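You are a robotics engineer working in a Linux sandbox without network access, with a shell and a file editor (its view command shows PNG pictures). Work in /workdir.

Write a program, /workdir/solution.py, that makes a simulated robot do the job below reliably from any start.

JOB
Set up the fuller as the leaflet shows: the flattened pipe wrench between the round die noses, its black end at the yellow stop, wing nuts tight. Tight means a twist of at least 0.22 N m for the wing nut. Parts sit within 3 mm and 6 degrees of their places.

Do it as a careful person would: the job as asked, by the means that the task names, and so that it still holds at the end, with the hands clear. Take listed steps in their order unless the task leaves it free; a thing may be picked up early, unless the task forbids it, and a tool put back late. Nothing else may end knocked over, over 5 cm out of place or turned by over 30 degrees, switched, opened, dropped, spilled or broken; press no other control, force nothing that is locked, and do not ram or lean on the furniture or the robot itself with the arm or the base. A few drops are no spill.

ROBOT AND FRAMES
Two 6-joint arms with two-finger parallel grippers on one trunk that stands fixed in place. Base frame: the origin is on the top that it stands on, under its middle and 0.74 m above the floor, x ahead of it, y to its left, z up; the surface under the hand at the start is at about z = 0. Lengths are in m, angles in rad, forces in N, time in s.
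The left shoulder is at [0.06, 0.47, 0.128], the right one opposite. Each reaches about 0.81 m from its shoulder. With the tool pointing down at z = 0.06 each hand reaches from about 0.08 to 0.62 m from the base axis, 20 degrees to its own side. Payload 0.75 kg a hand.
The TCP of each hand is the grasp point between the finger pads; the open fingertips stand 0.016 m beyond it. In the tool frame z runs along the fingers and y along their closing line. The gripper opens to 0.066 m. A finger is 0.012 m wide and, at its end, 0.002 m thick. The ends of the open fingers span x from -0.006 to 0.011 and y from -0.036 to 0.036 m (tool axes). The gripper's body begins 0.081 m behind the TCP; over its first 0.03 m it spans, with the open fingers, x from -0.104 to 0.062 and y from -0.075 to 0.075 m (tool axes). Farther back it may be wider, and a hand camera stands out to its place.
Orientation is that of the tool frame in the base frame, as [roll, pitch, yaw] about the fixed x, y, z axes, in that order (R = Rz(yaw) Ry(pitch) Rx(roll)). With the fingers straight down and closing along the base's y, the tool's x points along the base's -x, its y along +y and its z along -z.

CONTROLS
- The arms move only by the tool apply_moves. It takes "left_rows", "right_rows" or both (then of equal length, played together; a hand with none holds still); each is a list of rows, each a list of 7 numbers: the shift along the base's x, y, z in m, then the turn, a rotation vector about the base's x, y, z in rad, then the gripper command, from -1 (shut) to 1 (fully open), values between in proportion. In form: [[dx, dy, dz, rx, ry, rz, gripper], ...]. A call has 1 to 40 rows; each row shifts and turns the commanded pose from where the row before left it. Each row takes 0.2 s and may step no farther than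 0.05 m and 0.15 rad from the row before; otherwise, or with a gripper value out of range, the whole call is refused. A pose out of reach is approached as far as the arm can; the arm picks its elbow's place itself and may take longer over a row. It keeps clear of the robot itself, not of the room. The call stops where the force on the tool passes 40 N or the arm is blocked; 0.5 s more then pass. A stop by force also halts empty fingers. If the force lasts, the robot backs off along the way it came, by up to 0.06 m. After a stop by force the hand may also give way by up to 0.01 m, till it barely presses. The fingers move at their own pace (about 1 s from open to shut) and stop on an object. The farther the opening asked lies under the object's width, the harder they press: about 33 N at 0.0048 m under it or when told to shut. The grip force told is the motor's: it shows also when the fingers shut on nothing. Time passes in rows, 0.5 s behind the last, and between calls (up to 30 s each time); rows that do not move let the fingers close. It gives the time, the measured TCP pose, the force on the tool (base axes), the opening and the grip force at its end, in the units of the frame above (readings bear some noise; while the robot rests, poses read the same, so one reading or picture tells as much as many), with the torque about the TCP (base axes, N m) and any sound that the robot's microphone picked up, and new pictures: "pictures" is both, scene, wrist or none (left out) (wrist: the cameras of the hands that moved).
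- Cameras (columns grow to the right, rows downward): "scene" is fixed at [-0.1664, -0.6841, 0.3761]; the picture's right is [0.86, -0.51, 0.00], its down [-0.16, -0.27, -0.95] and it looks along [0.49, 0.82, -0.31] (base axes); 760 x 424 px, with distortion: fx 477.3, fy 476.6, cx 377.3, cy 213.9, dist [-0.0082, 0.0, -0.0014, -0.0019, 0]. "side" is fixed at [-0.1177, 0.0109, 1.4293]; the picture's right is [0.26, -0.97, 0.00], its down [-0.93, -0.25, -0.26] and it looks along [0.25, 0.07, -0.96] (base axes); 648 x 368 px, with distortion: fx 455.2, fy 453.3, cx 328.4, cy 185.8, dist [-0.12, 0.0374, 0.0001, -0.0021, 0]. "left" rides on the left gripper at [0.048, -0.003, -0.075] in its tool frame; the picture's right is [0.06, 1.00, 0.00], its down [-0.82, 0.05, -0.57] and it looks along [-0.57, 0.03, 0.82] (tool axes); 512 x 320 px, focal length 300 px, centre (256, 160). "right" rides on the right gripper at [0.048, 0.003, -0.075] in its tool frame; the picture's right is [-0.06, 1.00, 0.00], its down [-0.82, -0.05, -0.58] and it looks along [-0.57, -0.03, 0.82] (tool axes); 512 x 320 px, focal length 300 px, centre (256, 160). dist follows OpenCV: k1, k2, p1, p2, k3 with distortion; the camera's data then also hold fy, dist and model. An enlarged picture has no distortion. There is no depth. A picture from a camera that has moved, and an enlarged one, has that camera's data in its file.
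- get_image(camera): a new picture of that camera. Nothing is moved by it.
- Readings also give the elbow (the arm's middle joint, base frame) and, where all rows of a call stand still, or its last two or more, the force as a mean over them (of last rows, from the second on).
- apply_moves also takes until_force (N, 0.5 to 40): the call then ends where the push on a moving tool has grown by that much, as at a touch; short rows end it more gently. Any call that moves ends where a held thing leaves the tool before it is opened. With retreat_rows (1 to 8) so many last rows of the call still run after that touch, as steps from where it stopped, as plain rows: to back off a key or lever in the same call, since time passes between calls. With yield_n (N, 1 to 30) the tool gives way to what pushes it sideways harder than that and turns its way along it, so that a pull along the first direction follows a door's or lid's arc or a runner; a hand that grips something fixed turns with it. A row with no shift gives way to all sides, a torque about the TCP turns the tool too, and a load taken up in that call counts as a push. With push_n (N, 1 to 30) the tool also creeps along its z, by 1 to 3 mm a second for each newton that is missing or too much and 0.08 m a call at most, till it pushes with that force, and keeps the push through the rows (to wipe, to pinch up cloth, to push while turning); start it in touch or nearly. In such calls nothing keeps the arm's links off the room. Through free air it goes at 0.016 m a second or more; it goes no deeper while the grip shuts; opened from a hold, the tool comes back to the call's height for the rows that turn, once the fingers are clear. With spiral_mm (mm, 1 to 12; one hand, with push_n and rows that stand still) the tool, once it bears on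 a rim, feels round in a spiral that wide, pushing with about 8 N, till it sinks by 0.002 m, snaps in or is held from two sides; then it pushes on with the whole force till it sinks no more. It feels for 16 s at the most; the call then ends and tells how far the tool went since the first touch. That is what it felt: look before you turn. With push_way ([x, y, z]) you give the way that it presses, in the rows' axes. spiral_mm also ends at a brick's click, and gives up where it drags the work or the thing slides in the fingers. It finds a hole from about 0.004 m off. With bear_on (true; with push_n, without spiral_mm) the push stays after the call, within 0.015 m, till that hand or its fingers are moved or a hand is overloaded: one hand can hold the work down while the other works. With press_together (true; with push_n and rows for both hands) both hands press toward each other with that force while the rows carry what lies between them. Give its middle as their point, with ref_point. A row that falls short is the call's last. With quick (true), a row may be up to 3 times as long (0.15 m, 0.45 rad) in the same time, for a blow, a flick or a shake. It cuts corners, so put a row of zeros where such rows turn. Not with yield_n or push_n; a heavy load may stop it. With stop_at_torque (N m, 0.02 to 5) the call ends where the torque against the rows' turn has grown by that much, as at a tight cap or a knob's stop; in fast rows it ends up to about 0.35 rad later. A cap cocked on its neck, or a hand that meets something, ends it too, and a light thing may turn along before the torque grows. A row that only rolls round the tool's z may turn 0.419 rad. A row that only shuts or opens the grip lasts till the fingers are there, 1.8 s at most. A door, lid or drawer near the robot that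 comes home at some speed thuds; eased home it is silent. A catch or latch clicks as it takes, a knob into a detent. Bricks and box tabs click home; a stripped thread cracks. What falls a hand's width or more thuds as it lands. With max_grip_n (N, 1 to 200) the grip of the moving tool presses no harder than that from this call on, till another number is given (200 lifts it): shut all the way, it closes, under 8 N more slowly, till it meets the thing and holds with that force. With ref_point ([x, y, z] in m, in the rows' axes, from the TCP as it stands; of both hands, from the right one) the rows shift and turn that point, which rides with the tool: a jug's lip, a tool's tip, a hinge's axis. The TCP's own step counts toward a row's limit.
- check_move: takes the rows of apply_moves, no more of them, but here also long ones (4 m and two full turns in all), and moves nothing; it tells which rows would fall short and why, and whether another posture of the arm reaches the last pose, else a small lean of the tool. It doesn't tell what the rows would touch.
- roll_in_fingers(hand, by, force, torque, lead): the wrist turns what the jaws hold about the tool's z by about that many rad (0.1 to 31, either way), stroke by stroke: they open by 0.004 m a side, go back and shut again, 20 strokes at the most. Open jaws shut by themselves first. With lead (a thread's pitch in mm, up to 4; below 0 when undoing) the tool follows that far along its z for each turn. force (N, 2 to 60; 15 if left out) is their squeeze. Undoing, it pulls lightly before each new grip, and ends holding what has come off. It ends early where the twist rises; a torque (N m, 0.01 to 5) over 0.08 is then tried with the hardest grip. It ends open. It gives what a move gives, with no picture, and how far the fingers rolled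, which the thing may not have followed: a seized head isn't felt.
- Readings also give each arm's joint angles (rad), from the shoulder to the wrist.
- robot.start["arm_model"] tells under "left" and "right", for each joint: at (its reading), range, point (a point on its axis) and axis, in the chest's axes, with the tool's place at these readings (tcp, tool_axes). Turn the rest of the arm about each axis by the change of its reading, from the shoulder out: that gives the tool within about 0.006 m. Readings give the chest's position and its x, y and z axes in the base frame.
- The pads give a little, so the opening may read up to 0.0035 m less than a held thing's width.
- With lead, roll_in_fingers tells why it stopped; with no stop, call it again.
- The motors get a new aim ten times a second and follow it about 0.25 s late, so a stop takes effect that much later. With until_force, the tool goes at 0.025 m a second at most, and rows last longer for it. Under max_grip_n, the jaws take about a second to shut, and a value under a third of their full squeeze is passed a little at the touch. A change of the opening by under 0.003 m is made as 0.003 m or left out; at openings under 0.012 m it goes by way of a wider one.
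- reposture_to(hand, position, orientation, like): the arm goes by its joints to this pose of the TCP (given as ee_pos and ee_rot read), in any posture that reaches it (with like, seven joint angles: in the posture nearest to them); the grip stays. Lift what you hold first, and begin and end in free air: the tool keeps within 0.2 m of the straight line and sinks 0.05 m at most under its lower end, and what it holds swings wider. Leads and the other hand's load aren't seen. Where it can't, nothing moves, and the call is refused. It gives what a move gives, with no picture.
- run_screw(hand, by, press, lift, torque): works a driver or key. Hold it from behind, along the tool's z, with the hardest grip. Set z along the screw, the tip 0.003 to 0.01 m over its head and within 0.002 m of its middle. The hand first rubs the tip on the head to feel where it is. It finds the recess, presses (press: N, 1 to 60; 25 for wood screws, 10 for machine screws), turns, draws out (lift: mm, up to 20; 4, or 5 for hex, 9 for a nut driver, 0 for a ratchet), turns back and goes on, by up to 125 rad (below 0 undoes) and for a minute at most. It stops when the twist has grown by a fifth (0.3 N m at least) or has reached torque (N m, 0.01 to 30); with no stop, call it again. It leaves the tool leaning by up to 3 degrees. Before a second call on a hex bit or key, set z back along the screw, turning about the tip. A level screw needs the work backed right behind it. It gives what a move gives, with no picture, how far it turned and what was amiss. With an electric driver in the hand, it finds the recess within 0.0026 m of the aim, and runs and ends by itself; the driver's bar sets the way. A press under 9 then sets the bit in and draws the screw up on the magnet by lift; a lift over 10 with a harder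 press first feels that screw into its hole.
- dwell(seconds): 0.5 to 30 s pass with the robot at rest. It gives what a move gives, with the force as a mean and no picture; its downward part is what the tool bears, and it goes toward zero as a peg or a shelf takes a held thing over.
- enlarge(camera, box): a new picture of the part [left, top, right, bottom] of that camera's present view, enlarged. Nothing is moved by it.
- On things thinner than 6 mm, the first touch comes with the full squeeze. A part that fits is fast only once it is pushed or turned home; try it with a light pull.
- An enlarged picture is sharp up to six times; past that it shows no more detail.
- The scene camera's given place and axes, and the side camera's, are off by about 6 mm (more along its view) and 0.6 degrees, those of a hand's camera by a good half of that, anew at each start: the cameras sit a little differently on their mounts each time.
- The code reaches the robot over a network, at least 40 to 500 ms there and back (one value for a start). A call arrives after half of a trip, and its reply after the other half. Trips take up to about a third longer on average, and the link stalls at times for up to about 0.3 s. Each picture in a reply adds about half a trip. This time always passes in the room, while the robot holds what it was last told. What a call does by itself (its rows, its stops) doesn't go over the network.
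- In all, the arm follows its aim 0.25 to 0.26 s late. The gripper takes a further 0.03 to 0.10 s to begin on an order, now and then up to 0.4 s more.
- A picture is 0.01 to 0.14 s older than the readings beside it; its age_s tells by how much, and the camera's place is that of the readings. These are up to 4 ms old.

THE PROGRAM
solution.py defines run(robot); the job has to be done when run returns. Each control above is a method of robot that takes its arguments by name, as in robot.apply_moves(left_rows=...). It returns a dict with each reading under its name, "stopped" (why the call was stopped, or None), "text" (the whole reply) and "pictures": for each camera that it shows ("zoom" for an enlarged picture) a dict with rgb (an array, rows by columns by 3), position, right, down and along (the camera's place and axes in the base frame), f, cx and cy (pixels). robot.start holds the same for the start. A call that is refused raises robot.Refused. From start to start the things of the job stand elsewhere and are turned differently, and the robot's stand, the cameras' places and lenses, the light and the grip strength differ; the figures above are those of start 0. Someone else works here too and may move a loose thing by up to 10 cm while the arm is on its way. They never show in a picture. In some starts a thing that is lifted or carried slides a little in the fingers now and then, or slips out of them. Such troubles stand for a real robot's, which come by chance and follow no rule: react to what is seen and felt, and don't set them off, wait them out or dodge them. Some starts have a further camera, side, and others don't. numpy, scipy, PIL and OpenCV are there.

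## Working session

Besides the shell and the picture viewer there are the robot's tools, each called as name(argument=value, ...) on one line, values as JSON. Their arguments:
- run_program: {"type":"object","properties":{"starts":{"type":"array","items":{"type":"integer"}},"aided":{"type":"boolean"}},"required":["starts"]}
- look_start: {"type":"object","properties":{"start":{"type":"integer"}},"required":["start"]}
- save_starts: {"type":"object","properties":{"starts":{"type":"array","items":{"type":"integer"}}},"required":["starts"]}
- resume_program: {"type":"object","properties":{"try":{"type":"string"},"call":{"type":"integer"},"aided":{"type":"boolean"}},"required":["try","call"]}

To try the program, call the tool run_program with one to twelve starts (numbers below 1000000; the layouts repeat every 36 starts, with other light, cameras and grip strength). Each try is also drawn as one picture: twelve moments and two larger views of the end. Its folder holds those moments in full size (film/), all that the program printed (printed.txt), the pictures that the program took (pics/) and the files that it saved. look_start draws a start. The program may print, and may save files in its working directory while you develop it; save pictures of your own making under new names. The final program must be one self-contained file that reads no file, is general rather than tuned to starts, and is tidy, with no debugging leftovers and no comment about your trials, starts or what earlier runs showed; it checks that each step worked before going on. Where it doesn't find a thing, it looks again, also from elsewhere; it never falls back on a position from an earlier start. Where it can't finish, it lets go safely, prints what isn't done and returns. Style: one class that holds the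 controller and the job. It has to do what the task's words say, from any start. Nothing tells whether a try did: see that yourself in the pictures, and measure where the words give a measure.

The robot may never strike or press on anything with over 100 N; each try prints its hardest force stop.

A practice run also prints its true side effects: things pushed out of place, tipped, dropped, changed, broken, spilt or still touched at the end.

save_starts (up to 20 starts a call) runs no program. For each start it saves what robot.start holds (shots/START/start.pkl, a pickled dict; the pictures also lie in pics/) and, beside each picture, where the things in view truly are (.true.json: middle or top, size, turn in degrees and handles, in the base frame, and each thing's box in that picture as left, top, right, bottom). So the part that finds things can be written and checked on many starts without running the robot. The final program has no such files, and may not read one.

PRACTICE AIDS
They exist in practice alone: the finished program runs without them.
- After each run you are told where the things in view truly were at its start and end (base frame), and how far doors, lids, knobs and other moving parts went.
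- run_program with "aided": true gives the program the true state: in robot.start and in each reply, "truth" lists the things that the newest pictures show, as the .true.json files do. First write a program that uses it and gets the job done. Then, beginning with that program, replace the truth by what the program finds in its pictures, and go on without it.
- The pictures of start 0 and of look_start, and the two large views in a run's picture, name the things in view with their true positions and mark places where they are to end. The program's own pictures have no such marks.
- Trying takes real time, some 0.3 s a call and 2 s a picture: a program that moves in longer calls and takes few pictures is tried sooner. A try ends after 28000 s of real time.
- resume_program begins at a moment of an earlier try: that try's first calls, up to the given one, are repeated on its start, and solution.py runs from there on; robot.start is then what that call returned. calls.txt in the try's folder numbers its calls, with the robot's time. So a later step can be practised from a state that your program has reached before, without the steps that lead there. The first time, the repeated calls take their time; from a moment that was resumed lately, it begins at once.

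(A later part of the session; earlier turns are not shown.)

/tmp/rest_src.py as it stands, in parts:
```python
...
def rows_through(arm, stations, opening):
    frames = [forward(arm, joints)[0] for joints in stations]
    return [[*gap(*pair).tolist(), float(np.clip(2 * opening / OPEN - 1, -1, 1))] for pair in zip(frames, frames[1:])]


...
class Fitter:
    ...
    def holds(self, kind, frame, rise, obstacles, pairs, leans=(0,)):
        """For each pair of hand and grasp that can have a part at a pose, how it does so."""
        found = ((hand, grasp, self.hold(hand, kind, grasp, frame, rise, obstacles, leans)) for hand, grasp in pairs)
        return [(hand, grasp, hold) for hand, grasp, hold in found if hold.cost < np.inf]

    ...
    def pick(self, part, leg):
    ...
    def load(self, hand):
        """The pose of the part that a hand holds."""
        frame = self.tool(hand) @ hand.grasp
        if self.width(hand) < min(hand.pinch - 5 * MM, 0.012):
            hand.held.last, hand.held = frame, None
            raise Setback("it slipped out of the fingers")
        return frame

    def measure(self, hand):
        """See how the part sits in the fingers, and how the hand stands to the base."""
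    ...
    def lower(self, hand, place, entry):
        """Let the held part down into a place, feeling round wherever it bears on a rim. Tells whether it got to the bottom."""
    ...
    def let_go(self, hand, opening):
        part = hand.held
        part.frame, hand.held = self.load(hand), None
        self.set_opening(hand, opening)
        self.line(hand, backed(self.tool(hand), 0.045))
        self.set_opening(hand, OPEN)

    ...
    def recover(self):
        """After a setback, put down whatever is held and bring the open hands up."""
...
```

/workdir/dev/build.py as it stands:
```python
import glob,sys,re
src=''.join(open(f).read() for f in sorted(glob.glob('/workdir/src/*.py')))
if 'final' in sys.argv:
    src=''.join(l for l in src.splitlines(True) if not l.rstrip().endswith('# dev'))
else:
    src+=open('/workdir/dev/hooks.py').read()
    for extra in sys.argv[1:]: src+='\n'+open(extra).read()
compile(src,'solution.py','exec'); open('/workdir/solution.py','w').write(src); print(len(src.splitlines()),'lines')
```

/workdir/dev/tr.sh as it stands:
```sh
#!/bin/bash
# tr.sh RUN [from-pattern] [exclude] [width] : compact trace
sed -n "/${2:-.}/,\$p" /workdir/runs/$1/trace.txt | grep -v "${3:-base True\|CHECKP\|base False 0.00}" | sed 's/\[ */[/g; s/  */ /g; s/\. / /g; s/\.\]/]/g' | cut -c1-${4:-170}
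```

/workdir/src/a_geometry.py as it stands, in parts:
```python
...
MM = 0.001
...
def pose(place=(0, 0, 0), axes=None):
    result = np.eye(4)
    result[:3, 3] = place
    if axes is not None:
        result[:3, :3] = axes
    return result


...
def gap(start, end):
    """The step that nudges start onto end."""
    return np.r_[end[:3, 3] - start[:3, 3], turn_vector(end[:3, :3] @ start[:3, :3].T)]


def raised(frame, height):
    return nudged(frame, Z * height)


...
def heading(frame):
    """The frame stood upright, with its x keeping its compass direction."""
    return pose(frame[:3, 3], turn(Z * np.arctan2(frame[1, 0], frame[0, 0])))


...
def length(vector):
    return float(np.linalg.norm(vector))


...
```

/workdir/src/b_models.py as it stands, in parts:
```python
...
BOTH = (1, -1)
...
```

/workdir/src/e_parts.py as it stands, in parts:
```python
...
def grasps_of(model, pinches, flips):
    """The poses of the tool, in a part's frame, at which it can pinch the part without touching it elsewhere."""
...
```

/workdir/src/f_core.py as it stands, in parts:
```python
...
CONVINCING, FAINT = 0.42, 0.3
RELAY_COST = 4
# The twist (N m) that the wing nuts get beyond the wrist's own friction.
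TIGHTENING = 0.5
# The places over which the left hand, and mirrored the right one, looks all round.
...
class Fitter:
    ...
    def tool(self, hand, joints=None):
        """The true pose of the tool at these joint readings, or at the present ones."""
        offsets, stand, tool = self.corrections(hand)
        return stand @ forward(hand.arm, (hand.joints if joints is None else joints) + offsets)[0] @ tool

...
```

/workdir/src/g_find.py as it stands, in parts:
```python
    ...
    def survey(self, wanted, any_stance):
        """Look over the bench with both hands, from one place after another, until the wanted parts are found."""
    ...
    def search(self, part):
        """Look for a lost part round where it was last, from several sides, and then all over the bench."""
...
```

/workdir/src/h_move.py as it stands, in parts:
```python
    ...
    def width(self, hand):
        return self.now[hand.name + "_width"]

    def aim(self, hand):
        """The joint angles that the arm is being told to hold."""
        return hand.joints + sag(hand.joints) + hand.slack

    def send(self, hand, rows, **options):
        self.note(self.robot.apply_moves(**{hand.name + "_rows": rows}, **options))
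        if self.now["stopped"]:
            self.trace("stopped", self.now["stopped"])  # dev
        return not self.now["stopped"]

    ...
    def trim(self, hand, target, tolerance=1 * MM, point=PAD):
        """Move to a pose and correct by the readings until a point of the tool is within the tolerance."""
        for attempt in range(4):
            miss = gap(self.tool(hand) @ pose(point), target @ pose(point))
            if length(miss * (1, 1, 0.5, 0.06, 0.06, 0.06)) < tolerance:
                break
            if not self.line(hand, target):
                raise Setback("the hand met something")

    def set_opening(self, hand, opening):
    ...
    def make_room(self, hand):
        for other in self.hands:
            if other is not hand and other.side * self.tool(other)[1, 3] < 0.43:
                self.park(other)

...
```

View /tmp/s.jpg

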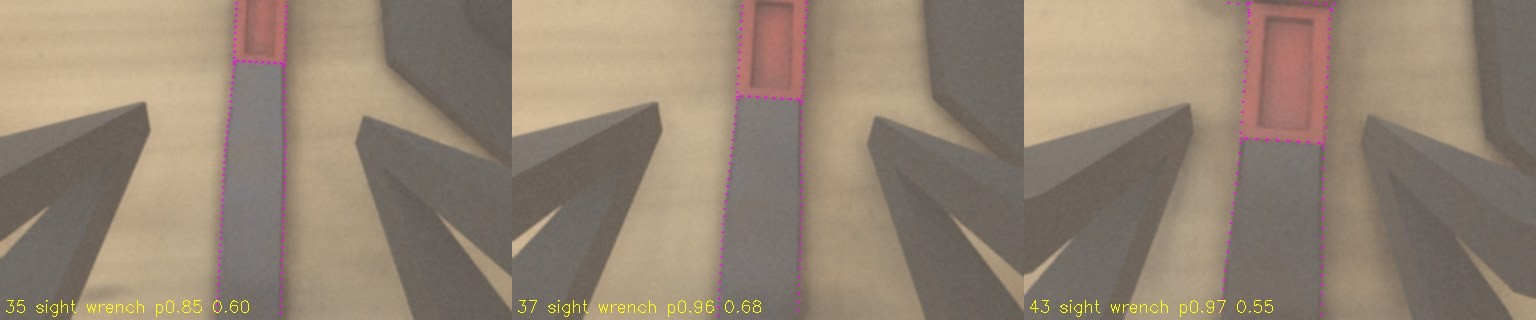

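```bash
cd /workdir && python3 - <<'E'
import pickle, numpy as np, glob
np.set_printoptions(linewidth=200, suppress=True, precision=1)
out=[]
for f in sorted(glob.glob('runs/02[12]_start*/log.pkl')):
    L=pickle.load(open(f,'rb'))
    for n,(name,kw,rep) in enumerate(L[:400]):
        if name!='apply_moves' or 'push_n' in kw or 'stop_at_torque' in kw: continue
        h='left' if 'left_rows' in kw else 'right'
        R=np.array(kw[h+'_rows'])
        fz=rep[h+'_ft_force'][2]
        out.append((fz,rep[h+'_width'],rep[h+'_ee_pos'][2],R[-1,6],f.split('/')[1],n,np.hypot(rep[h+'_ee_pos'][0]-0.06,abs(rep[h+'_ee_pos'][1])-0.47)))
free=[o for o in out if o[3]>-1 and o[2]>0.035]
print(np.percentile([o[0] for o in free],[1,10,50,90,99,99.9,100]))
for o in sorted(free,key=lambda o:-o[0])[:12]: print(o)
print()
low=[o for o in out if o[3]>-1 and o[2]<=0.035]
for o in sorted(low,key=lambda o:-o[0])[:25]: print(o)
E
```

```text
[-5.6 -4.5  0.5  3.7  4.6  5.2  5.4]
(5.4, 0.066, 0.2808, np.float64(1.0), '022_start1', 13, np.float64(0.2998849946229387))
(5.4, 0.066, 0.2808, np.float64(1.0), '022_start1', 14, np.float64(0.2992487928129368))
(5.1, 0.066, 0.2816, np.float64(1.0), '021_start20', 28, np.float64(0.2992481244719839))
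(5.1, 0.0659, 0.2813, np.float64(1.0), '021_start5', 2, np.float64(0.2995305660529489))
(5.1, 0.0659, 0.2813, np.float64(1.0), '022_start5', 2, np.float64(0.2996012182885777))
(5.0, 0.066, 0.2803, np.float64(1.0), '021_start0', 27, np.float64(0.2998843943922391))
(5.0, 0.066, 0.2807, np.float64(1.0), '021_start25', 12, np.float64(0.3002391713284594))
(5.0, 0.066, 0.2497, np.float64(1.0), '021_start29', 57, np.float64(0.45022536578917893))
(5.0, 0.0658, 0.0352, np.float64(1.0), '021_start29', 68, np.float64(0.32434293579481577))
(4.9, 0.0659, 0.2802, np.float64(1.0), '022_start5', 13, np.float64(0.2982579420568713))
(4.8, 0.066, 0.2821, np.float64(1.0), '021_start20', 14, np.float64(0.2981174265285409))
(4.7, 0.0659, 0.2389, np.float64(1.0), '021_start5', 15, np.float64(0.19045177867376298))

(35.4, 0.054, 0.0117, np.float64(0.6363636363636362), '022_start1', 44, np.float64(0.17442021098485117))
(33.1, 0.054, 0.0119, np.float64(0.6363636363636362), '022_start1', 42, np.float64(0.17436298345692525))
(32.7, 0.054, 0.0119, np.float64(0.6363636363636362), '022_start1', 43, np.float64(0.17436298345692525))
(32.1, 0.054, 0.012, np.float64(0.6363636363636362), '022_start1', 45, np.float64(0.17433444868986736))
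(27.6, 0.054, 0.012, np.float64(0.6363636363636362), '022_start1', 41, np.float64(0.17433444868986736))
(19.5, 0.0531, 0.0162, np.float64(0.6363636363636362), '022_start20', 96, np.float64(0.2726936009516908))
(19.2, 0.0535, 0.0162, np.float64(0.6363636363636362), '022_start20', 95, np.float64(0.2726936009516908))
(15.6, 0.0524, 0.0162, np.float64(0.6363636363636362), '022_start2', 104, np.float64(0.3018736821917406))
(15.1, 0.0535, 0.0163, np.float64(0.6363636363636362), '022_start20', 94, np.float64(0.2726936009516908))
(14.8, 0.0539, 0.0185, np.float64(0.6363636363636362), '022_start4', 130, np.float64(0.38331867943005327))
(14.6, 0.0539, 0.0185, np.float64(0.6363636363636362), '022_start4', 129, np.float64(0.38331867943005327))
(14.5, 0.054, 0.0122, np.float64(0.6363636363636362), '022_start1', 40, np.float64(0.17437342113980556))
(13.9, 0.0524, 0.0162, np.float64(0.6363636363636362), '022_start2', 103, np.float64(0.3020107613976694))
(12.2, 0.0534, 0.0187, np.float64(0.6363636363636362), '022_start4', 125, np.float64(0.38351720952259755))
(12.1, 0.0535, 0.0159, np.float64(0.6363636363636362), '022_start2', 122, np.float64(0.2936103880996039))
(11.9, 0.0534, 0.0187, np.float64(0.6363636363636362), '022_start4', 126, np.float64(0.383529320913017))
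(11.5, 0.0524, 0.0162, np.float64(0.6363636363636362), '022_start2', 102, np.float64(0.3019596165052539))
(10.9, 0.0535, 0.0159, np.float64(0.6363636363636362), '022_start2', 123, np.float64(0.2936103880996039))
(10.2, 0.0538, 0.0163, np.float64(0.6363636363636362), '022_start20', 93, np.float64(0.27278146931197506))
(10.1, 0.0538, 0.0187, np.float64(0.6363636363636362), '022_start4', 124, np.float64(0.38359233568985707))
(9.1, 0.054, 0.0122, np.float64(0.6363636363636362), '022_start1', 39, np.float64(0.17437342113980556))
(9.1, 0.0539, 0.0185, np.float64(0.6363636363636362), '022_start4', 128, np.float64(0.383330797093059))
(8.8, 0.0533, 0.0188, np.float64(0.6363636363636362), '022_start4', 122, np.float64(0.3836795798579851))
(8.5, 0.0538, 0.0184, np.float64(0.6363636363636362), '022_start4', 127, np.float64(0.3832315357587368))
(7.9, 0.054, 0.016, np.float64(0.6363636363636362), '022_start2', 37, np.float64(0.3154163280491357))
```

```bash
cd /workdir && for r in 5 2 1 0 20; do echo == $r; dev/tr.sh 021_start$r "LEG" "CHECKP\|base \|sight\|nut \|stroke" 120 | grep "LEG\|hover\|lower\|spiral\|RETRY\|SITS\|seated" | sed '/LEG wrench/,/SITS wrench/d' | head -$([ $r = 0 ] && echo 95 || echo 32); done
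```

```text
== 5
30 51s LEG short die right 0.57 True 44.00 10.00
44 83s hover [-1.6 1.3 32.8 -0.6 -3.7 14.6]
49 87s hover [-0.2 -0.6 20.3 -5.1 9.2 -3.1]
54 92s lower [0.6 2.5 14 9.4 -3.9 4.8] [-0.4 0.6 2.3]
55 99s spiral [1.2 -0.4 0.1 22.4 -13.9 1.3]
56 100s lower [1.5 0.2 -0.2 5.4 -3.2 -0.2] [-5.9 -10.2 6.7]
56 100s seated [1.5 0.2 -0.2 5.4 -3.2 -0.2]
60 104s SITS short die 0.45 [0.1 0.1 0.8 -5.8 6.6 -4.6]
64 110s LEG stock rest left 1.41 True 14.00 20.00
79 139s hover [-1.5 -2.2 34.9 0.2 3.8 -2.3]
81 141s hover [-0.5 0.8 20.4 1 4 -4.6]
83 143s lower [0.4 -0.3 10.3 -7 -5.4 -0.6] [-0.2 3.7 9.1]
84 144s lower [0.9 -3 8.9 -19 -8.9 1.1] [-0.9 -1.2 11.3]
85 151s spiral [0.9 -5.5 2.3 -28.9 -6 0.6]
86 152s lower [0.8 -5.3 2 -11.8 1.1 -4.6] [-3.1 15.9 11.1]
87 168s spiral [-0 -4.5 -0.1 -44.8 -10.5 5 ]
88 170s lower [0 -4.1 0.2 -4.6 1.8 1.9] [-5 14.7 7.9]
88 170s seated [0 -4.1 0.2 -4.6 1.8 1.9]
92 176s SITS stock rest 0.50 [-0.1 -0.1 2.8 35.1 -2.1 -5.1]
== 2
30 52s LEG short die right 0.54 True 44.00 10.00
43 90s hover [-3.7 3.5 34.4 7.6 -7.1 19.4]
47 95s hover [1 -0.3 21.1 -2.7 -0.2 -2.7]
52 100s lower [1.6 -0 8.3 7 -6.1 0.5] [-0.1 1.4 2 ]
53 102s lower [1.9 0.3 -0.4 11.2 -6.5 1.1] [-0.2 1.5 6.8]
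53 102s seated [1.9 0.3 -0.4 11.2 -6.5 1.1]
57 106s SITS short die 0.53 [0 -0 0.9 0.2 5.6 0.6]
59 106s LEG stock rest right 0.02 True 14.00 0.00
74 129s hover [-0.7 2.7 35.4 4.8 1.2 3.9]
76 131s hover [-0.7 -0.2 21.3 -1.1 2.9 2.7]
78 134s lower [0.4 0.7 10.1 7.5 -3.2 1.5] [0.9 2.3 9.9]
79 135s lower [0 4 7.5 16.8 -4.9 0.1] [-0.3 3.1 10.7]
80 152s spiral [0.1 7.3 3.2 22.4 -7.5 -5.3]
81 153s lower [-0.1 7.3 2.9 14.2 -4.8 -3.7] [-1.6 -1.8 13.6]
82 170s spiral [-0.4 6.5 2.2 -57.6 20 11.7]
83 172s lower [0.2 9.9 0.7 12.3 -5.9 0 ] [-2 -7.1 17.8]
83 172s seated [0.2 9.9 0.7 12.3 -5.9 0 ]
87 177s SITS stock rest 0.29 [0 0.1 2.2 -17.7 7.5 -11.5]
89 177s LEG sleeve right 4.17 False 22.00 0.00
105 208s lower [0.3 0.4 -0.4 3.1 -3.7 -0.5] [-1.9 -3.9 15.7]
== 1
32 57s LEG short die right 0.57 True 44.00 10.00
49 102s hover [-5.6 1.9 32.7 7.6 9 5.7]
53 107s hover [-0.4 -0.2 21.2 -3 -3.2 5.3]
58 113s lower [1 0.1 7.5 8.7 -2.6 0.8] [0.2 0.7 1 ]
59 114s lower [1.7 0.6 -0.4 6.8 -1.4 -2.2] [-0.2 1.3 7.6]
59 114s seated [1.7 0.6 -0.4 6.8 -1.4 -2.2]
63 120s SITS short die 0.49 [0 0 1.3 -4.1 5.6 -0.4]
67 127s LEG stock rest left 0.23 True 42.00 10.00
80 151s hover [2.3 -1.7 33.2 -3.5 -8.8 -6.7]
82 154s hover [1 -0.2 21.4 2.8 -4.8 0.7]
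87 160s lower [0.1 -1 9.9 -3.9 -5.3 -3 ] [3.4 -7.6 8.3]
88 165s spiral [0.4 -0.4 -0.8 -12.7 -5.7 -3.6]
89 166s lower [0.4 -0.4 -0.9 -5.8 1.5 0.1] [-3.9 12 4.4]
89 166s seated [0.4 -0.4 -0.9 -5.8 1.5 0.1]
93 171s SITS stock rest 0.54 [0 -0.2 -0.2 8.6 4.8 4.7]
== 0
32 52s LEG short die right 4.59 False 44.00 0.00
49 97s lower [-0.8 -1.9 -2.7 -0.3 4.3 -3.5] [0.7 1.2 8.5]
56 107s LEG short die left 0.21 True 44.00 10.00
73 132s hover [5.5 0.4 41.1 12.9 -13.5 -0.2]
75 135s hover [0.3 0.3 22.6 3.4 -1.4 7.6]
80 140s lower [-0.5 -0.9 11.6 -9.7 -1.9 0.9] [-0.2 -1.3 10.9]
81 141s lower [1.1 0.2 2.5 -7.9 -1.6 1.9] [1 -1.4 2.8]
82 142s lower [1 -0 -0.2 -10 -9.4 -0.8] [0 2.1 7.9]
82 142s seated [1 -0 -0.2 -10 -9.4 -0.8]
86 147s SITS short die 0.53 [0 0 0.1 -3.7 2.2 -0.7]
88 147s LEG stock rest left 1.19 True 42.00 20.00
101 169s hover [0.5 3.1 33.3 0.6 -3.6 -2.5]
105 173s hover [0.7 -0.2 22.8 0.7 1.1 2.1]
108 176s lower [0.6 -0.6 4.5 7.8 -0.3 -1.5] [0.7 0 1.8]
109 177s lower [0.3 -0.7 0.6 0.7 -7 -0.2] [-4 3.8 16 ]
109 177s seated [0.3 -0.7 0.6 0.7 -7 -0.2]
113 183s SITS stock rest 0.38 [-0 -0.1 0.8 2.8 -0.4 4 ]
149 231s LEG sleeve left 0.00 True 22.00 0.00
177 309s LEG sleeve right 0.66 True 22.00 20.00
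198 335s hover [2.5 3 108.3 20.7 -4.2 -4.9]
203 340s hover [-2.3 -2.7 85.3 -16.2 7.5 -2 ]
206 343s lower [-1.3 -1.6 72.2 -2.7 2.8 2.2] [5.9 9.9 1.8]
207 344s lower [-0.9 -0.9 62.6 5.2 -3.9 3.8] [3.8 5.9 2.5]
208 346s lower [-0.5 -1 55.8 7.4 -8.3 2.1] [0.6 0.7 0.2]
209 347s lower [-0.5 -1 49.9 11.7 -5.3 -2.2] [2.6 4.7 2.1]
210 349s lower [-0.5 -0.6 44 15.4 -5.2 -3.5] [4.2 5.5 2.5]
211 350s lower [-0.4 -1 37 8.3 -10.7 6.1] [-3.1 -5.5 1.1]
212 352s lower [-0.4 -0.8 31 13.1 -9 1.5] [1.4 4.4 2.2]
213 353s lower [0.2 0.2 27.2 18.9 -11.1 -0.3] [-2 -1 1.7]
214 355s lower [-0.4 -1.1 20.1 5.5 -4.4 -0.8] [-6.6 -12.1 -2.5]
215 356s lower [-0.5 -1 13.5 12.5 -8.2 0.6] [1.9 4.9 1.1]
216 358s lower [0.1 -0 9.3 18.7 -13.7 0 ] [2.3 2.3 0.9]
217 359s lower [-0.4 -1 2.5 10 -8.5 2.1] [-5.8 -8.6 -1.4]
218 360s lower [-0.7 -1 2.2 11.5 -1.9 -0.7] [-4.3 -4.9 1.4]
219 378s spiral [0.3 1.2 -0.5 58.3 -25.4 -2.1]
220 379s lower [-0.3 -0.7 -0.7 -0.4 -9.1 0.9] [-3.2 -6.6 10.5]
220 379s seated [-0.3 -0.7 -0.7 -0.4 -9.1 0.9]
224 384s SITS sleeve 0.50 [-0.1 -0 -0.7 11.1 -6 0.4]
228 394s LEG sleeve left 0.72 True 22.00 20.00
239 417s LEG sleeve right 4.76 True 22.00 50.00
253 442s hover [3.6 1.4 105.7 4.7 -8.3 -8.2]
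258 447s hover [-0.5 0.4 92.8 -1.6 -1.1 -2.7]
263 452s lower [-1.1 1.3 80.8 7.5 -0.6 5.6] [3.1 5.7 1.9]
264 460s spiral [0.8 3.1 24.7 27.6 -5 13.2]
265 461s lower [0.7 1.8 12.8 -6.5 -0.5 -2.2] [-8.8 -21.5 1.7]
266 463s lower [0.4 1.9 0.6 -2.7 -1.4 0.4] [0.6 1.4 5.7]
266 463s seated [0.4 1.9 0.6 -2.7 -1.4 0.4]
270 467s SITS sleeve 0.60 [-0.1 0 -0.2 3.1 -2.6 0.1]
274 475s LEG guide left 0.02 True 25.60 0.00
288 497s hover [0.3 -1.6 47.1 0.6 6.5 -0.5]
293 501s hover [0.3 0.3 35.1 0.3 1.9 -0.6]
296 505s lower [-1 0.7 18.2 4.4 3.9 -1.6] [0.4 -0.5 -1.9]
297 506s lower [-1.1 0.6 5.6 -2.7 -4.9 -1.8] [1.3 -1.4 0.3]
298 507s lower [-0.9 0.5 4.6 -9.7 -6.8 1.9] [-1.8 2.5 15.6]
299 524s spiral [-0.8 -1.6 4.3 -0.9 -5.1 16.1]
300 525s lower [-0.8 -1.8 4.1 -4.7 -1 9.1] [-3.7 10.8 21.2]
301 542s spiral [-0.4 -1.3 3.8 -57 17.2 -32.3]
302 544s lower [0.3 -0.6 3.1 -5.9 6.3 -12.2] [-20.3 11.8 18.6]
303 561s spiral [-0.3 -0 3 13.5 -17.2 -17.4]
303 561s RETRY
305 564s hover [-0.3 -3.1 25.3 -73.9 11.8 -30.8]
310 569s hover [1.1 -1 36.2 -7.4 2.8 4.8]
315 574s lower [-2 -2.8 23.3 -2.4 -6 -11.5] [1.4 -6.2 0.6]
316 575s lower [-1.8 -4 14.2 0.5 -5 -6.9] [1.1 -5.5 2.9]
317 577s lower [-1.2 -5 3.9 2.3 -5 1.5] [-1.3 -2.7 2.2]
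318 578s lower [-1.2 -5 3.9 2.3 -5 1.5] [-0.1 -3.1 10.4]
319 595s spiral [0.2 -6.4 2.8 10.7 11.7 4 ]
320 596s lower [0.2 -7 2.9 -11.8 -15.8 8.4] [0.1 -2.3 13.9]
321 613s spiral [0.2 -5.6 2.9 -14.5 -1.9 12.2]
322 614s lower [0.4 -5.6 2.6 -9.6 -10.8 7 ] [-5 1.7 22.5]
323 631s spiral [-0.5 -5.1 2.2 19.3 10.6 -19.4]
323 631s RETRY
325 634s hover [0.3 -6.2 25.5 38.8 24.2 -18.6]
330 639s hover [-0.8 6 31.8 -24.9 2.4 -15.7]
335 644s lower [0.7 -1.3 21.4 0.8 -2.1 1.7] [0.2 1 -2.5]
336 645s lower [0.8 -1.5 10.4 2.8 0 2.4] [2.1 -3.4 5.7]
337 647s lower [0.8 -1.9 10.3 -12.2 -8.6 0.6] [-1.5 0.7 16.8]
338 651s spiral [0.3 -1.1 0.3 -38.2 -14.9 -1.6]
339 653s lower [0.3 -0.3 0.1 -1.1 -4.5 4.7] [-6.7 11.1 6.8]
339 653s seated [0.3 -0.3 0.1 -1.1 -4.5 4.7]
343 658s SITS guide 0.51 [0.2 -0.2 0.8 4.6 2.4 4.4]
361 692s hover [0.3 1.7 31 3.8 -10.4 2.2]
366 697s hover [0.3 -1 15.6 -2.8 2.4 -0.8]
368 699s lower [-1.6 -0.2 5.3 7 -4.2 -1.2] [4.5 10.3 7.9]
369 700s lower [-0.2 -0.1 0.2 12.4 -2.3 0.5] [2.8 5.9 1.9]
369 700s seated [-0.2 -0.1 0.2 12.4 -2.3 0.5]
== 20
32 56s LEG short die right 0.56 True 44.00 10.00
45 96s hover [-8.5 4.2 34.1 4.9 1.3 11.8]
50 102s hover [-0.3 0.8 21.3 1.4 1.4 2.2]
55 108s lower [-1.3 1.5 10.8 7.7 -3.3 1.3] [3.4 7.1 7.1]
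56 109s lower [-0.8 1.9 10.9 12.7 -6.3 4.1] [1.6 5 11.5]
57 115s spiral [1.8 0.1 -0.5 37.4 -33.3 -4.2]
58 117s lower [1.9 0.3 -1 5.9 -3.5 -3.9] [-7 -11.8 2.8]
58 117s seated [1.9 0.3 -1 5.9 -3.5 -3.9]
62 123s SITS short die 0.54 [0 -0 -0 0.1 2.2 2 ]
66 130s LEG stock rest left 0.04 True 14.00 0.00
80 156s hover [-2.5 -2.2 35.6 -3.9 -2 -4.1]
85 161s hover [-0.7 -0.3 22.2 5 -0.1 -1 ]
88 165s lower [0.1 0.1 7.4 -5.4 -3.3 -2.7] [1.1 -1.1 0.4]
89 167s lower [0.2 -0 -0.3 -10 -3.7 0.4] [2.8 -5.1 9.3]
89 167s seated [0.2 -0 -0.3 -10 -3.7 0.4]
93 172s SITS stock rest 0.55 [-0.1 0 -0.2 -5.6 -0.3 -1 ]
131 245s LEG sleeve right 0.00 True 22.00 0.00
151 273s hover [-0.8 -0.6 102.6 1.8 4.7 -2.5]
153 276s hover [-0.6 1.2 90.5 2.1 4.1 -0.5]
157 280s lower [0.8 0.9 74 3.4 -4.7 -1.1] [8 12.3 1.1]
158 282s lower [1.9 2 64.8 11.9 -3.8 -2 ] [0.5 1.5 2 ]
159 284s lower [2.4 2.1 57.1 8.3 -4.1 -1.9] [0 1 3.6]
160 285s lower [2.4 2.3 50 9.2 -4.7 -1.8] [0.1 -0.2 3 ]
161 287s lower [2.1 2 43.6 6.6 -3.3 0.3] [1.4 0 6.8]
162 288s lower [2.1 1.8 40.1 5.7 -5 0.4] [-0.5 -1.7 7.5]
163 290s lower [1.4 1.7 36.2 8.4 -4.2 -1.5] [0.1 -0.3 7.8]
164 292s lower [1.5 1.2 32.6 6.6 -5.5 0.6] [-1 -1.1 7.1]
165 293s lower [0.7 0.8 25.3 3.1 -1.4 2.7] [-1.6 -3.7 4 ]
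166 295s lower [0.6 0.6 17.2 7.6 -1.6 0.8] [1.4 -0.4 3.7]
167 296s lower [0.8 0.4 8.9 5.8 -5 1 ] [-0.2 -1.7 2.4]
168 298s lower [0.7 0.7 0.1 3.3 -1.3 -2.9] [-0.2 -1.9 2.6]
168 298s seated [0.7 0.7 0.1 3.3 -1.3 -2.9]
```

```bash
cd /workdir && python3 - <<'E'
import re
p='src/h_move.py'; s=open(p).read()
s=s.replace('''            miss = gap(self.tool(hand) @ pose(point), target @ pose(point))
            if length(miss * (1, 1, 0.5, 0.06, 0.06, 0.06)) < tolerance:
                break
''','''            miss = gap(self.tool(hand) @ pose(point), target @ pose(point))
            if self.bears(hand) and miss[2] < 0:
                target = raised(target, 0.5 * MM - miss[2])
            elif length(miss * (1, 1, 0.5, 0.06, 0.06, 0.06)) < tolerance:
                break
''')
s=s.replace('''    def aim(self, hand):''','''    def bears(self, hand):
        """Whether something pushes the hand up harder than its joints' friction could."""
        return self.now[hand.name + "_ft_force"][2] > BEARING

    def aim(self, hand):''')
open(p,'w').write(s)
p='src/f_core.py'; s=open(p).read()
s=s.replace("RELAY_COST = 4\n","RELAY_COST = 4\nBEARING = 7.5\n")
open(p,'w').write(s)
E
cat > dev/x_wr.py <<'E'
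def EXPERIMENT(F):
    F.survey(F.parts, False)
    part = next(p for p in F.parts if p.name == "wrench"); kind = part.kind
    for x, z in ((21, 7), (18, 7), (52, 7), (55, 7), (21, 10)):
        try:
            grasps = grasps_of(kind.model, [((x, 0, z), Y, 24, 0)], BOTH)
            obstacles = F.obstacles(part)
            starts = F.holds(kind, part.frame, 0.025, obstacles, [(h, g) for h in F.hands for g in grasps])
            hand, grasp, start = min(starts, key=lambda s: s[2].cost)
            F.make_room(hand)
            F.trace("TRY", x, z, hand.name, start.cost, np.degrees(np.arccos(-(start.frame @ grasp.frame)[2, 2].clip(-1, 1))))
            F.pick(part, Record(hand=hand, grasp=grasp, start=start))
            for force in (200, 20, 15, 11, 8):
                F.send(hand, rows_through(hand.arm, [hand.joints] * 6, 0), max_grip_n=force)
                F.trace("force", F.now[hand.name + "_grip_force"], F.width(hand) * 1e3)
                F.measure(hand)
                if abs(F.load(hand)[2, 0]) > 0.08: break
            F.lower(hand, start.frame, 0)
            F.send(hand, rows_through(hand.arm, [hand.joints] * 2, 0), max_grip_n=200)
            F.let_go(hand, start.opening)
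            part.frame = heading(raised(part.frame, -part.frame[2, 3]))
        except Setback as s:
            F.trace("SETBACK", s); F.recover()
            if part.frame is None: F.search(part)
E
python3 dev/build.py dev/x_wr.py
```

```text
1622 lines
```

run_program(starts=[2,5,25])

```text
start 2: the program ran to its end; ended at 224 s after 141 calls; force stops 0; side effects: none; picture: runs/023_start2/film.png
truly, at the start (base frame, m): short round-nosed die middle [0.3, -0.35, 0.021], turned -90.0 degrees; stock rest middle [0.193, -0.18, 0.023], turned 11.0 degrees; flattened pipe wrench middle [0.353, 0.311, 0.008], turned -87.0 degrees; die guide middle [0.213, 0.191, 0.013], turned -177.0 degrees; long round-nosed die middle [0.37, -0.43, 0.036], turned -90.0 degrees; spacer sleeve middle [0.126, -0.333, 0.027], turned 56.0 degrees; spacer sleeve middle [0.217, -0.116, 0.027], turned -89.0 degrees; wing nut middle [0.266, -0.262, 0.012], turned -56.0 degrees; wing nut middle [0.195, -0.459, 0.012], turned -108.0 degrees; short flat die middle [0.3, -0.43, 0.021], turned -90.0 degrees; long flat die middle [0.37, -0.35, 0.036], turned -90.0 degrees; work gloves middle [0.661, 0.417, 0.013], turned -90.0 degrees
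truly, at the end (base frame, m): short round-nosed die middle [0.3, -0.35, 0.021], turned -90.0 degrees; stock rest middle [0.193, -0.18, 0.023], turned 11.0 degrees; flattened pipe wrench middle [0.356, 0.309, 0.008], turned -88.0 degrees; die guide middle [0.213, 0.191, 0.013], turned -177.0 degrees; long round-nosed die middle [0.37, -0.43, 0.036], turned -90.0 degrees; spacer sleeve middle [0.126, -0.333, 0.027], turned 56.0 degrees; spacer sleeve middle [0.217, -0.116, 0.027], turned -89.0 degrees; wing nut middle [0.266, -0.262, 0.012], turned -56.0 degrees; wing nut middle [0.195, -0.459, 0.012], turned -108.0 degrees; short flat die middle [0.3, -0.43, 0.021], turned -90.0 degrees; long flat die middle [0.37, -0.35, 0.036], turned -90.0 degrees; work gloves middle [0.661, 0.417, 0.013], turned -90.0 degrees

start 5: the program ran to its end; ended at 220 s after 147 calls; force stops 0; side effects: none; picture: runs/023_start5/film.png
truly, at the start (base frame, m): short round-nosed die middle [0.25, -0.3, 0.021], turned -90.0 degrees; stock rest middle [0.063, 0.22, 0.023], turned 165.0 degrees; flattened pipe wrench middle [0.196, 0.333, 0.008], turned 81.0 degrees; die guide middle [0.424, 0.205, 0.013], turned 134.0 degrees; long round-nosed die middle [0.32, -0.38, 0.036], turned -90.0 degrees; spacer sleeve middle [0.367, -0.216, 0.027], turned -119.0 degrees; spacer sleeve middle [0.231, -0.102, 0.027], turned 106.0 degrees; wing nut middle [0.141, -0.284, 0.012], turned -125.0 degrees; wing nut middle [0.153, -0.352, 0.012], turned -139.0 degrees; short flat die middle [0.25, -0.38, 0.021], turned -90.0 degrees; long flat die middle [0.32, -0.3, 0.036], turned -90.0 degrees; work gloves middle [0.611, 0.467, 0.013], turned -90.0 degrees;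 chain middle [0.61, -0.545, 0.025], turned -90.0 degrees
truly, at the end (base frame, m): short round-nosed die middle [0.25, -0.3, 0.021], turned -90.0 degrees; stock rest middle [0.063, 0.22, 0.023], turned 165.0 degrees; flattened pipe wrench middle [0.201, 0.329, 0.008], turned 80.0 degrees; die guide middle [0.424, 0.205, 0.013], turned 134.0 degrees; long round-nosed die middle [0.32, -0.38, 0.036], turned -90.0 degrees; spacer sleeve middle [0.367, -0.216, 0.027], turned -119.0 degrees; spacer sleeve middle [0.231, -0.102, 0.027], turned 106.0 degrees; wing nut middle [0.141, -0.284, 0.012], turned -125.0 degrees; wing nut middle [0.153, -0.352, 0.012], turned -139.0 degrees; short flat die middle [0.25, -0.38, 0.021], turned -90.0 degrees; long flat die middle [0.32, -0.3, 0.036], turned -90.0 degrees; work gloves middle [0.611, 0.467, 0.013], turned -90.0 degrees; chain middle [0.61, -0.545, 0.025], turned -90.0 degrees

start 25: the program ran to its end; ended at 225 s after 136 calls; force stops 0; side effects: none; picture: runs/023_start25/film.png
truly, at the start (base frame, m): short round-nosed die middle [0.3, -0.25, 0.021], turned -90.0 degrees; stock rest middle [0.232, 0.118, 0.023], turned 178.0 degrees; flattened pipe wrench middle [0.15, 0.256, 0.008], turned 29.0 degrees; die guide middle [0.362, 0.427, 0.013], turned -128.0 degrees; long round-nosed die middle [0.37, -0.33, 0.036], turned -90.0 degrees; spacer sleeve middle [0.19, 0.0, 0.027], turned 20.0 degrees; spacer sleeve middle [0.245, -0.119, 0.027], turned -8.0 degrees; wing nut middle [0.09, -0.198, 0.012], turned -107.0 degrees; wing nut middle [0.139, -0.308, 0.012], turned 47.0 degrees; short flat die middle [0.3, -0.33, 0.021], turned -90.0 degrees; long flat die middle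 [0.37, -0.25, 0.036], turned -90.0 degrees; work gloves middle [0.661, 0.517, 0.013], turned -90.0 degrees; chain middle [0.66, -0.495, 0.025], turned -90.0 degrees
truly, at the end (base frame, m): short round-nosed die middle [0.3, -0.25, 0.021], turned -90.0 degrees; stock rest middle [0.232, 0.118, 0.023], turned 178.0 degrees; flattened pipe wrench middle [0.134, 0.178, 0.008], turned 33.0 degrees; die guide middle [0.362, 0.427, 0.013], turned -128.0 degrees; long round-nosed die middle [0.37, -0.33, 0.036], turned -90.0 degrees; spacer sleeve middle [0.19, 0.0, 0.027], turned 20.0 degrees; spacer sleeve middle [0.245, -0.119, 0.027], turned -8.0 degrees; wing nut middle [0.09, -0.198, 0.012], turned -107.0 degrees; wing nut middle [0.139, -0.308, 0.012], turned 47.0 degrees; short flat die middle [0.3, -0.33, 0.021], turned -90.0 degrees; long flat die middle [0.37, -0.25, 0.036], turned -90.0 degrees; leaflet middle [0.578, 0.068, 0.133], turned -77.0 degrees
```

```bash
cd /workdir; for r in 2 5 25; do echo == $r; dev/tr.sh 023_start$r "TRY" "base \|sight\|lower\|CHECKP" | awk '/force/{printf "%s N w%s: ",$4,$5; next} /held/{print $5,$6,$7,$8,$9,$10,$11,$12,$13,$14; next} {print}'; done
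```

```text
== 2
30 68s TRY 21 7 left 0.92 0.33
39 82s grip wrench [0.5 -0.3 -0.3 -1.9 0.6 4.3] 23.90 24.00
28.20 N w23.90: 0.77 0.78 0.77 [-0 0.1 0 0.8 -2.3 3 ]
16.90 N w23.90: 0.79 0.79 0.79 [-0 -0 0 0 -1.2 0 ]
17.70 N w23.90: 0.79 0.79 0.79 [-0 0 0 0 -0.7 0.1] 
11.10 N w23.90: 0.27 0.74 SLID 0.74 [-2.3 0 -4 -0.3 -261.7 -1.4]
56 108s TRY 18 7 left 0.26 0.00
65 118s grip wrench [-0.9 -1 -0.5 -5 3.3 -6.9] 24.40 24.00
27.80 N w24.20: 0.68 0.77 SLID 0.77 [-1.6 0 0.1 1.5 -6.7 8.6]
17.00 N w24.40: 0.79 0.80 0.79 [0.1 -0 -0.3 -1.1 -10.9 1.5] 
17.70 N w24.40: 0.79 0.80 0.79 [-0 -0 -0.1 -0.5 -5 0.3] 
11.20 N w24.40: 0.40 0.78 SLID 0.78 [-2.1 0 -2.8 0.6 -234 -4.3]
81 143s TRY 52 7 left 0.26 0.00
91 155s grip wrench [-0.1 -1.1 0.3 3 -1 -1.2] 23.90 24.00
28.30 N w23.90: 0.55 0.58 0.55 [-0.6 0.2 -0.1 -0.6 0.1 -0.5] 
17.00 N w23.90: 0.15 0.53 SLID 0.53 [1.1 -0.1 8.2 2 130.7 -2.4]
102 172s TRY 55 7 left 0.26 0.00
111 182s grip wrench [-0.6 0 -1.3 0.9 0.5 4.3] 24.40 24.00
28.20 N w24.10: 0.16 0.54 SLID 0.54 [1.4 1.2 7.9 0.3 137.2 -22.7]
120 195s TRY 21 10 left 0.01 0.00
129 206s grip wrench [-0.5 -0.8 -0.7 0.6 4 -5.2] 23.90 24.00
28.30 N w23.90: 0.75 0.76 0.75 [-0.2 -0 -0.1 0.7 -9.8 3.9] 
16.50 N w23.90: 0.27 0.77 SLID 0.77 [-2.3 0.1 -3.6 0.2 -249.2 -4.1]
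141 224s END cpu 18.31
== 5
30 63s TRY 21 7 left 0.70 0.37
41 76s grip wrench [0.3 0.2 -0.1 -2.2 -2.1 -1.5] 24.20 24.00
33.30 N w24.20: 0.48 0.48 0.48 [-0 0.2 0.1 -2 -1.2 5.4] 
20.70 N w24.20: 0.48 0.48 0.48 [-0 0.1 0 -1 -0.3 0.5] 
17.30 N w24.20: 0.49 0.49 0.49 [-0 0 0 -0.3 0.9 0.3] 
10.30 N w24.30: 0.18 0.32 SLID 0.32 [4.9 0.2 2.1 0.4 156.9 2.4]
57 98s TRY 18 7 left 0.26 0.00
67 108s grip wrench [0 1.1 0.3 -4.4 1.8 2.9] 24.30 24.00
33.00 N w24.30: 0.49 0.49 0.49 [-0.2 0.1 -0.1 -1 -0 0.3] 
19.50 N w24.50: 0.15 0.30 SLID 0.30 [4.6 0.1 1.9 -0.6 158.1 -3.5]
79 125s TRY 52 7 left 0.26 0.00
88 134s grip wrench [-0.5 -0.2 -0.6 -2.3 -7.8 2.6] 23.70 24.00
33.10 N w23.70: 0.24 0.45 SLID 0.45 [-2.1 -0.2 3.5 -1.6 -49.4 0.1]
20.20 N w23.80: 0.35 0.42 0.35 [-0.3 0.2 0.1 1.4 -10.3 2.8] 
16.80 N w23.80: 0.20 0.40 SLID 0.40 [-2.3 0.3 8 -2.8 -147.5 5.9]
101 153s TRY 55 7 left 0.42 0.00
111 168s grip wrench [-0.6 -0.4 -0.1 -1.9 -7.4 5.2] 24.20 24.00
32.90 N w24.00: 0.17 0.52 SLID 0.52 [1.9 1.1 9.5 -3.1 150.9 -19.4]
120 181s TRY 21 10 left 0.01 0.00
129 196s grip wrench [0.1 -0 1.2 -2.3 1.9 1.4] 24.00 24.00
33.00 N w24.00: 0.48 0.47 0.48 [0.3 0.2 0.2 -2.4 -3 8.4] 
19.80 N w24.20: 0.49 0.48 0.49 [0.1 0.1 0 -1.4 -0.6 0.9] 
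16.40 N w24.20: 0.49 0.49 0.49 [0 0 0 -1 0.4 0.3] 
10.10 N w24.20: 0.22 0.21 0.22 [0.1 -0.2 0 -0.1 -1.7 -5.5] 
9.90 N w24.20: 0.20 0.20 0.20 [0.1 -0.1 0 0.9 2.5 -3.5] 
147 220s END cpu 17.46
== 25
32 68s TRY 21 7 left 0.56 0.23
37 76s SETBACK it is not where it was
44 85s wrench [(0.45, [125.0, 179.0, -0.0], 1.0)]
44 85s TRY 18 7 left 1.04 10.40
53 98s grip wrench [-0.5 -0.2 1 -2.1 -3.7 -2 ] 24.20 24.00
32.70 N w24.20: 0.35 0.38 0.35 [-0.5 0.1 -0.4 -1.1 -6.2 -0.4] 
20.10 N w24.50: 0.32 0.33 0.32 [-0 0 0 0.8 0.3 0.2] 
16.20 N w24.50: 0.19 0.25 0.19 [-0.3 -0 -0.2 1.3 -0.6 -5.6] 
10.40 N w24.50: 0.20 0.25 0.20 [-0.4 -0.1 -0.2 1.4 -1.2 -7.3] 
10.10 N w24.50: 0.22 0.26 0.22 [-0.3 -0.1 -0.2 2.1 -1.4 -8.3] 
71 124s TRY 52 7 left 0.34 0.00
81 134s grip wrench [0.6 -0.5 1.5 -0.5 -5.1 -6.7] 23.60 24.00
33.20 N w23.60: 0.37 0.40 0.37 [-0.2 0.4 -0.1 -1.7 -2 12.3] 
20.50 N w23.90: 0.38 0.42 0.38 [-0.3 0.6 -0.1 -0.4 -7.4 13.2] 
16.50 N w23.90: 0.19 0.35 SLID 0.35 [-3 -0.1 8.5 -1.1 -134.3 2.1]
94 154s TRY 55 7 left 0.95 0.00
106 174s grip wrench [-0.7 1.1 0.3 -4.8 -3.6 -9.2] 24.50 24.00
32.50 N w24.20: 0.24 0.58 SLID 0.58 [-0.1 1.9 9.4 -5.2 134.5 -33.3]
115 189s TRY 21 10 left 0.07 10.00
124 206s grip wrench [-0.1 -0.5 -0 10.3 -5 0.2] 23.90 24.00
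33.20 N w23.90: 0.43 0.43 0.43 [-0.1 0.1 -0.1 -3.9 -3.7 8.8] 
20.30 N w24.20: 0.19 0.28 SLID 0.28 [5.2 -0.2 -0.3 2 137.1 -4.7]
136 225s END cpu 20.63
```

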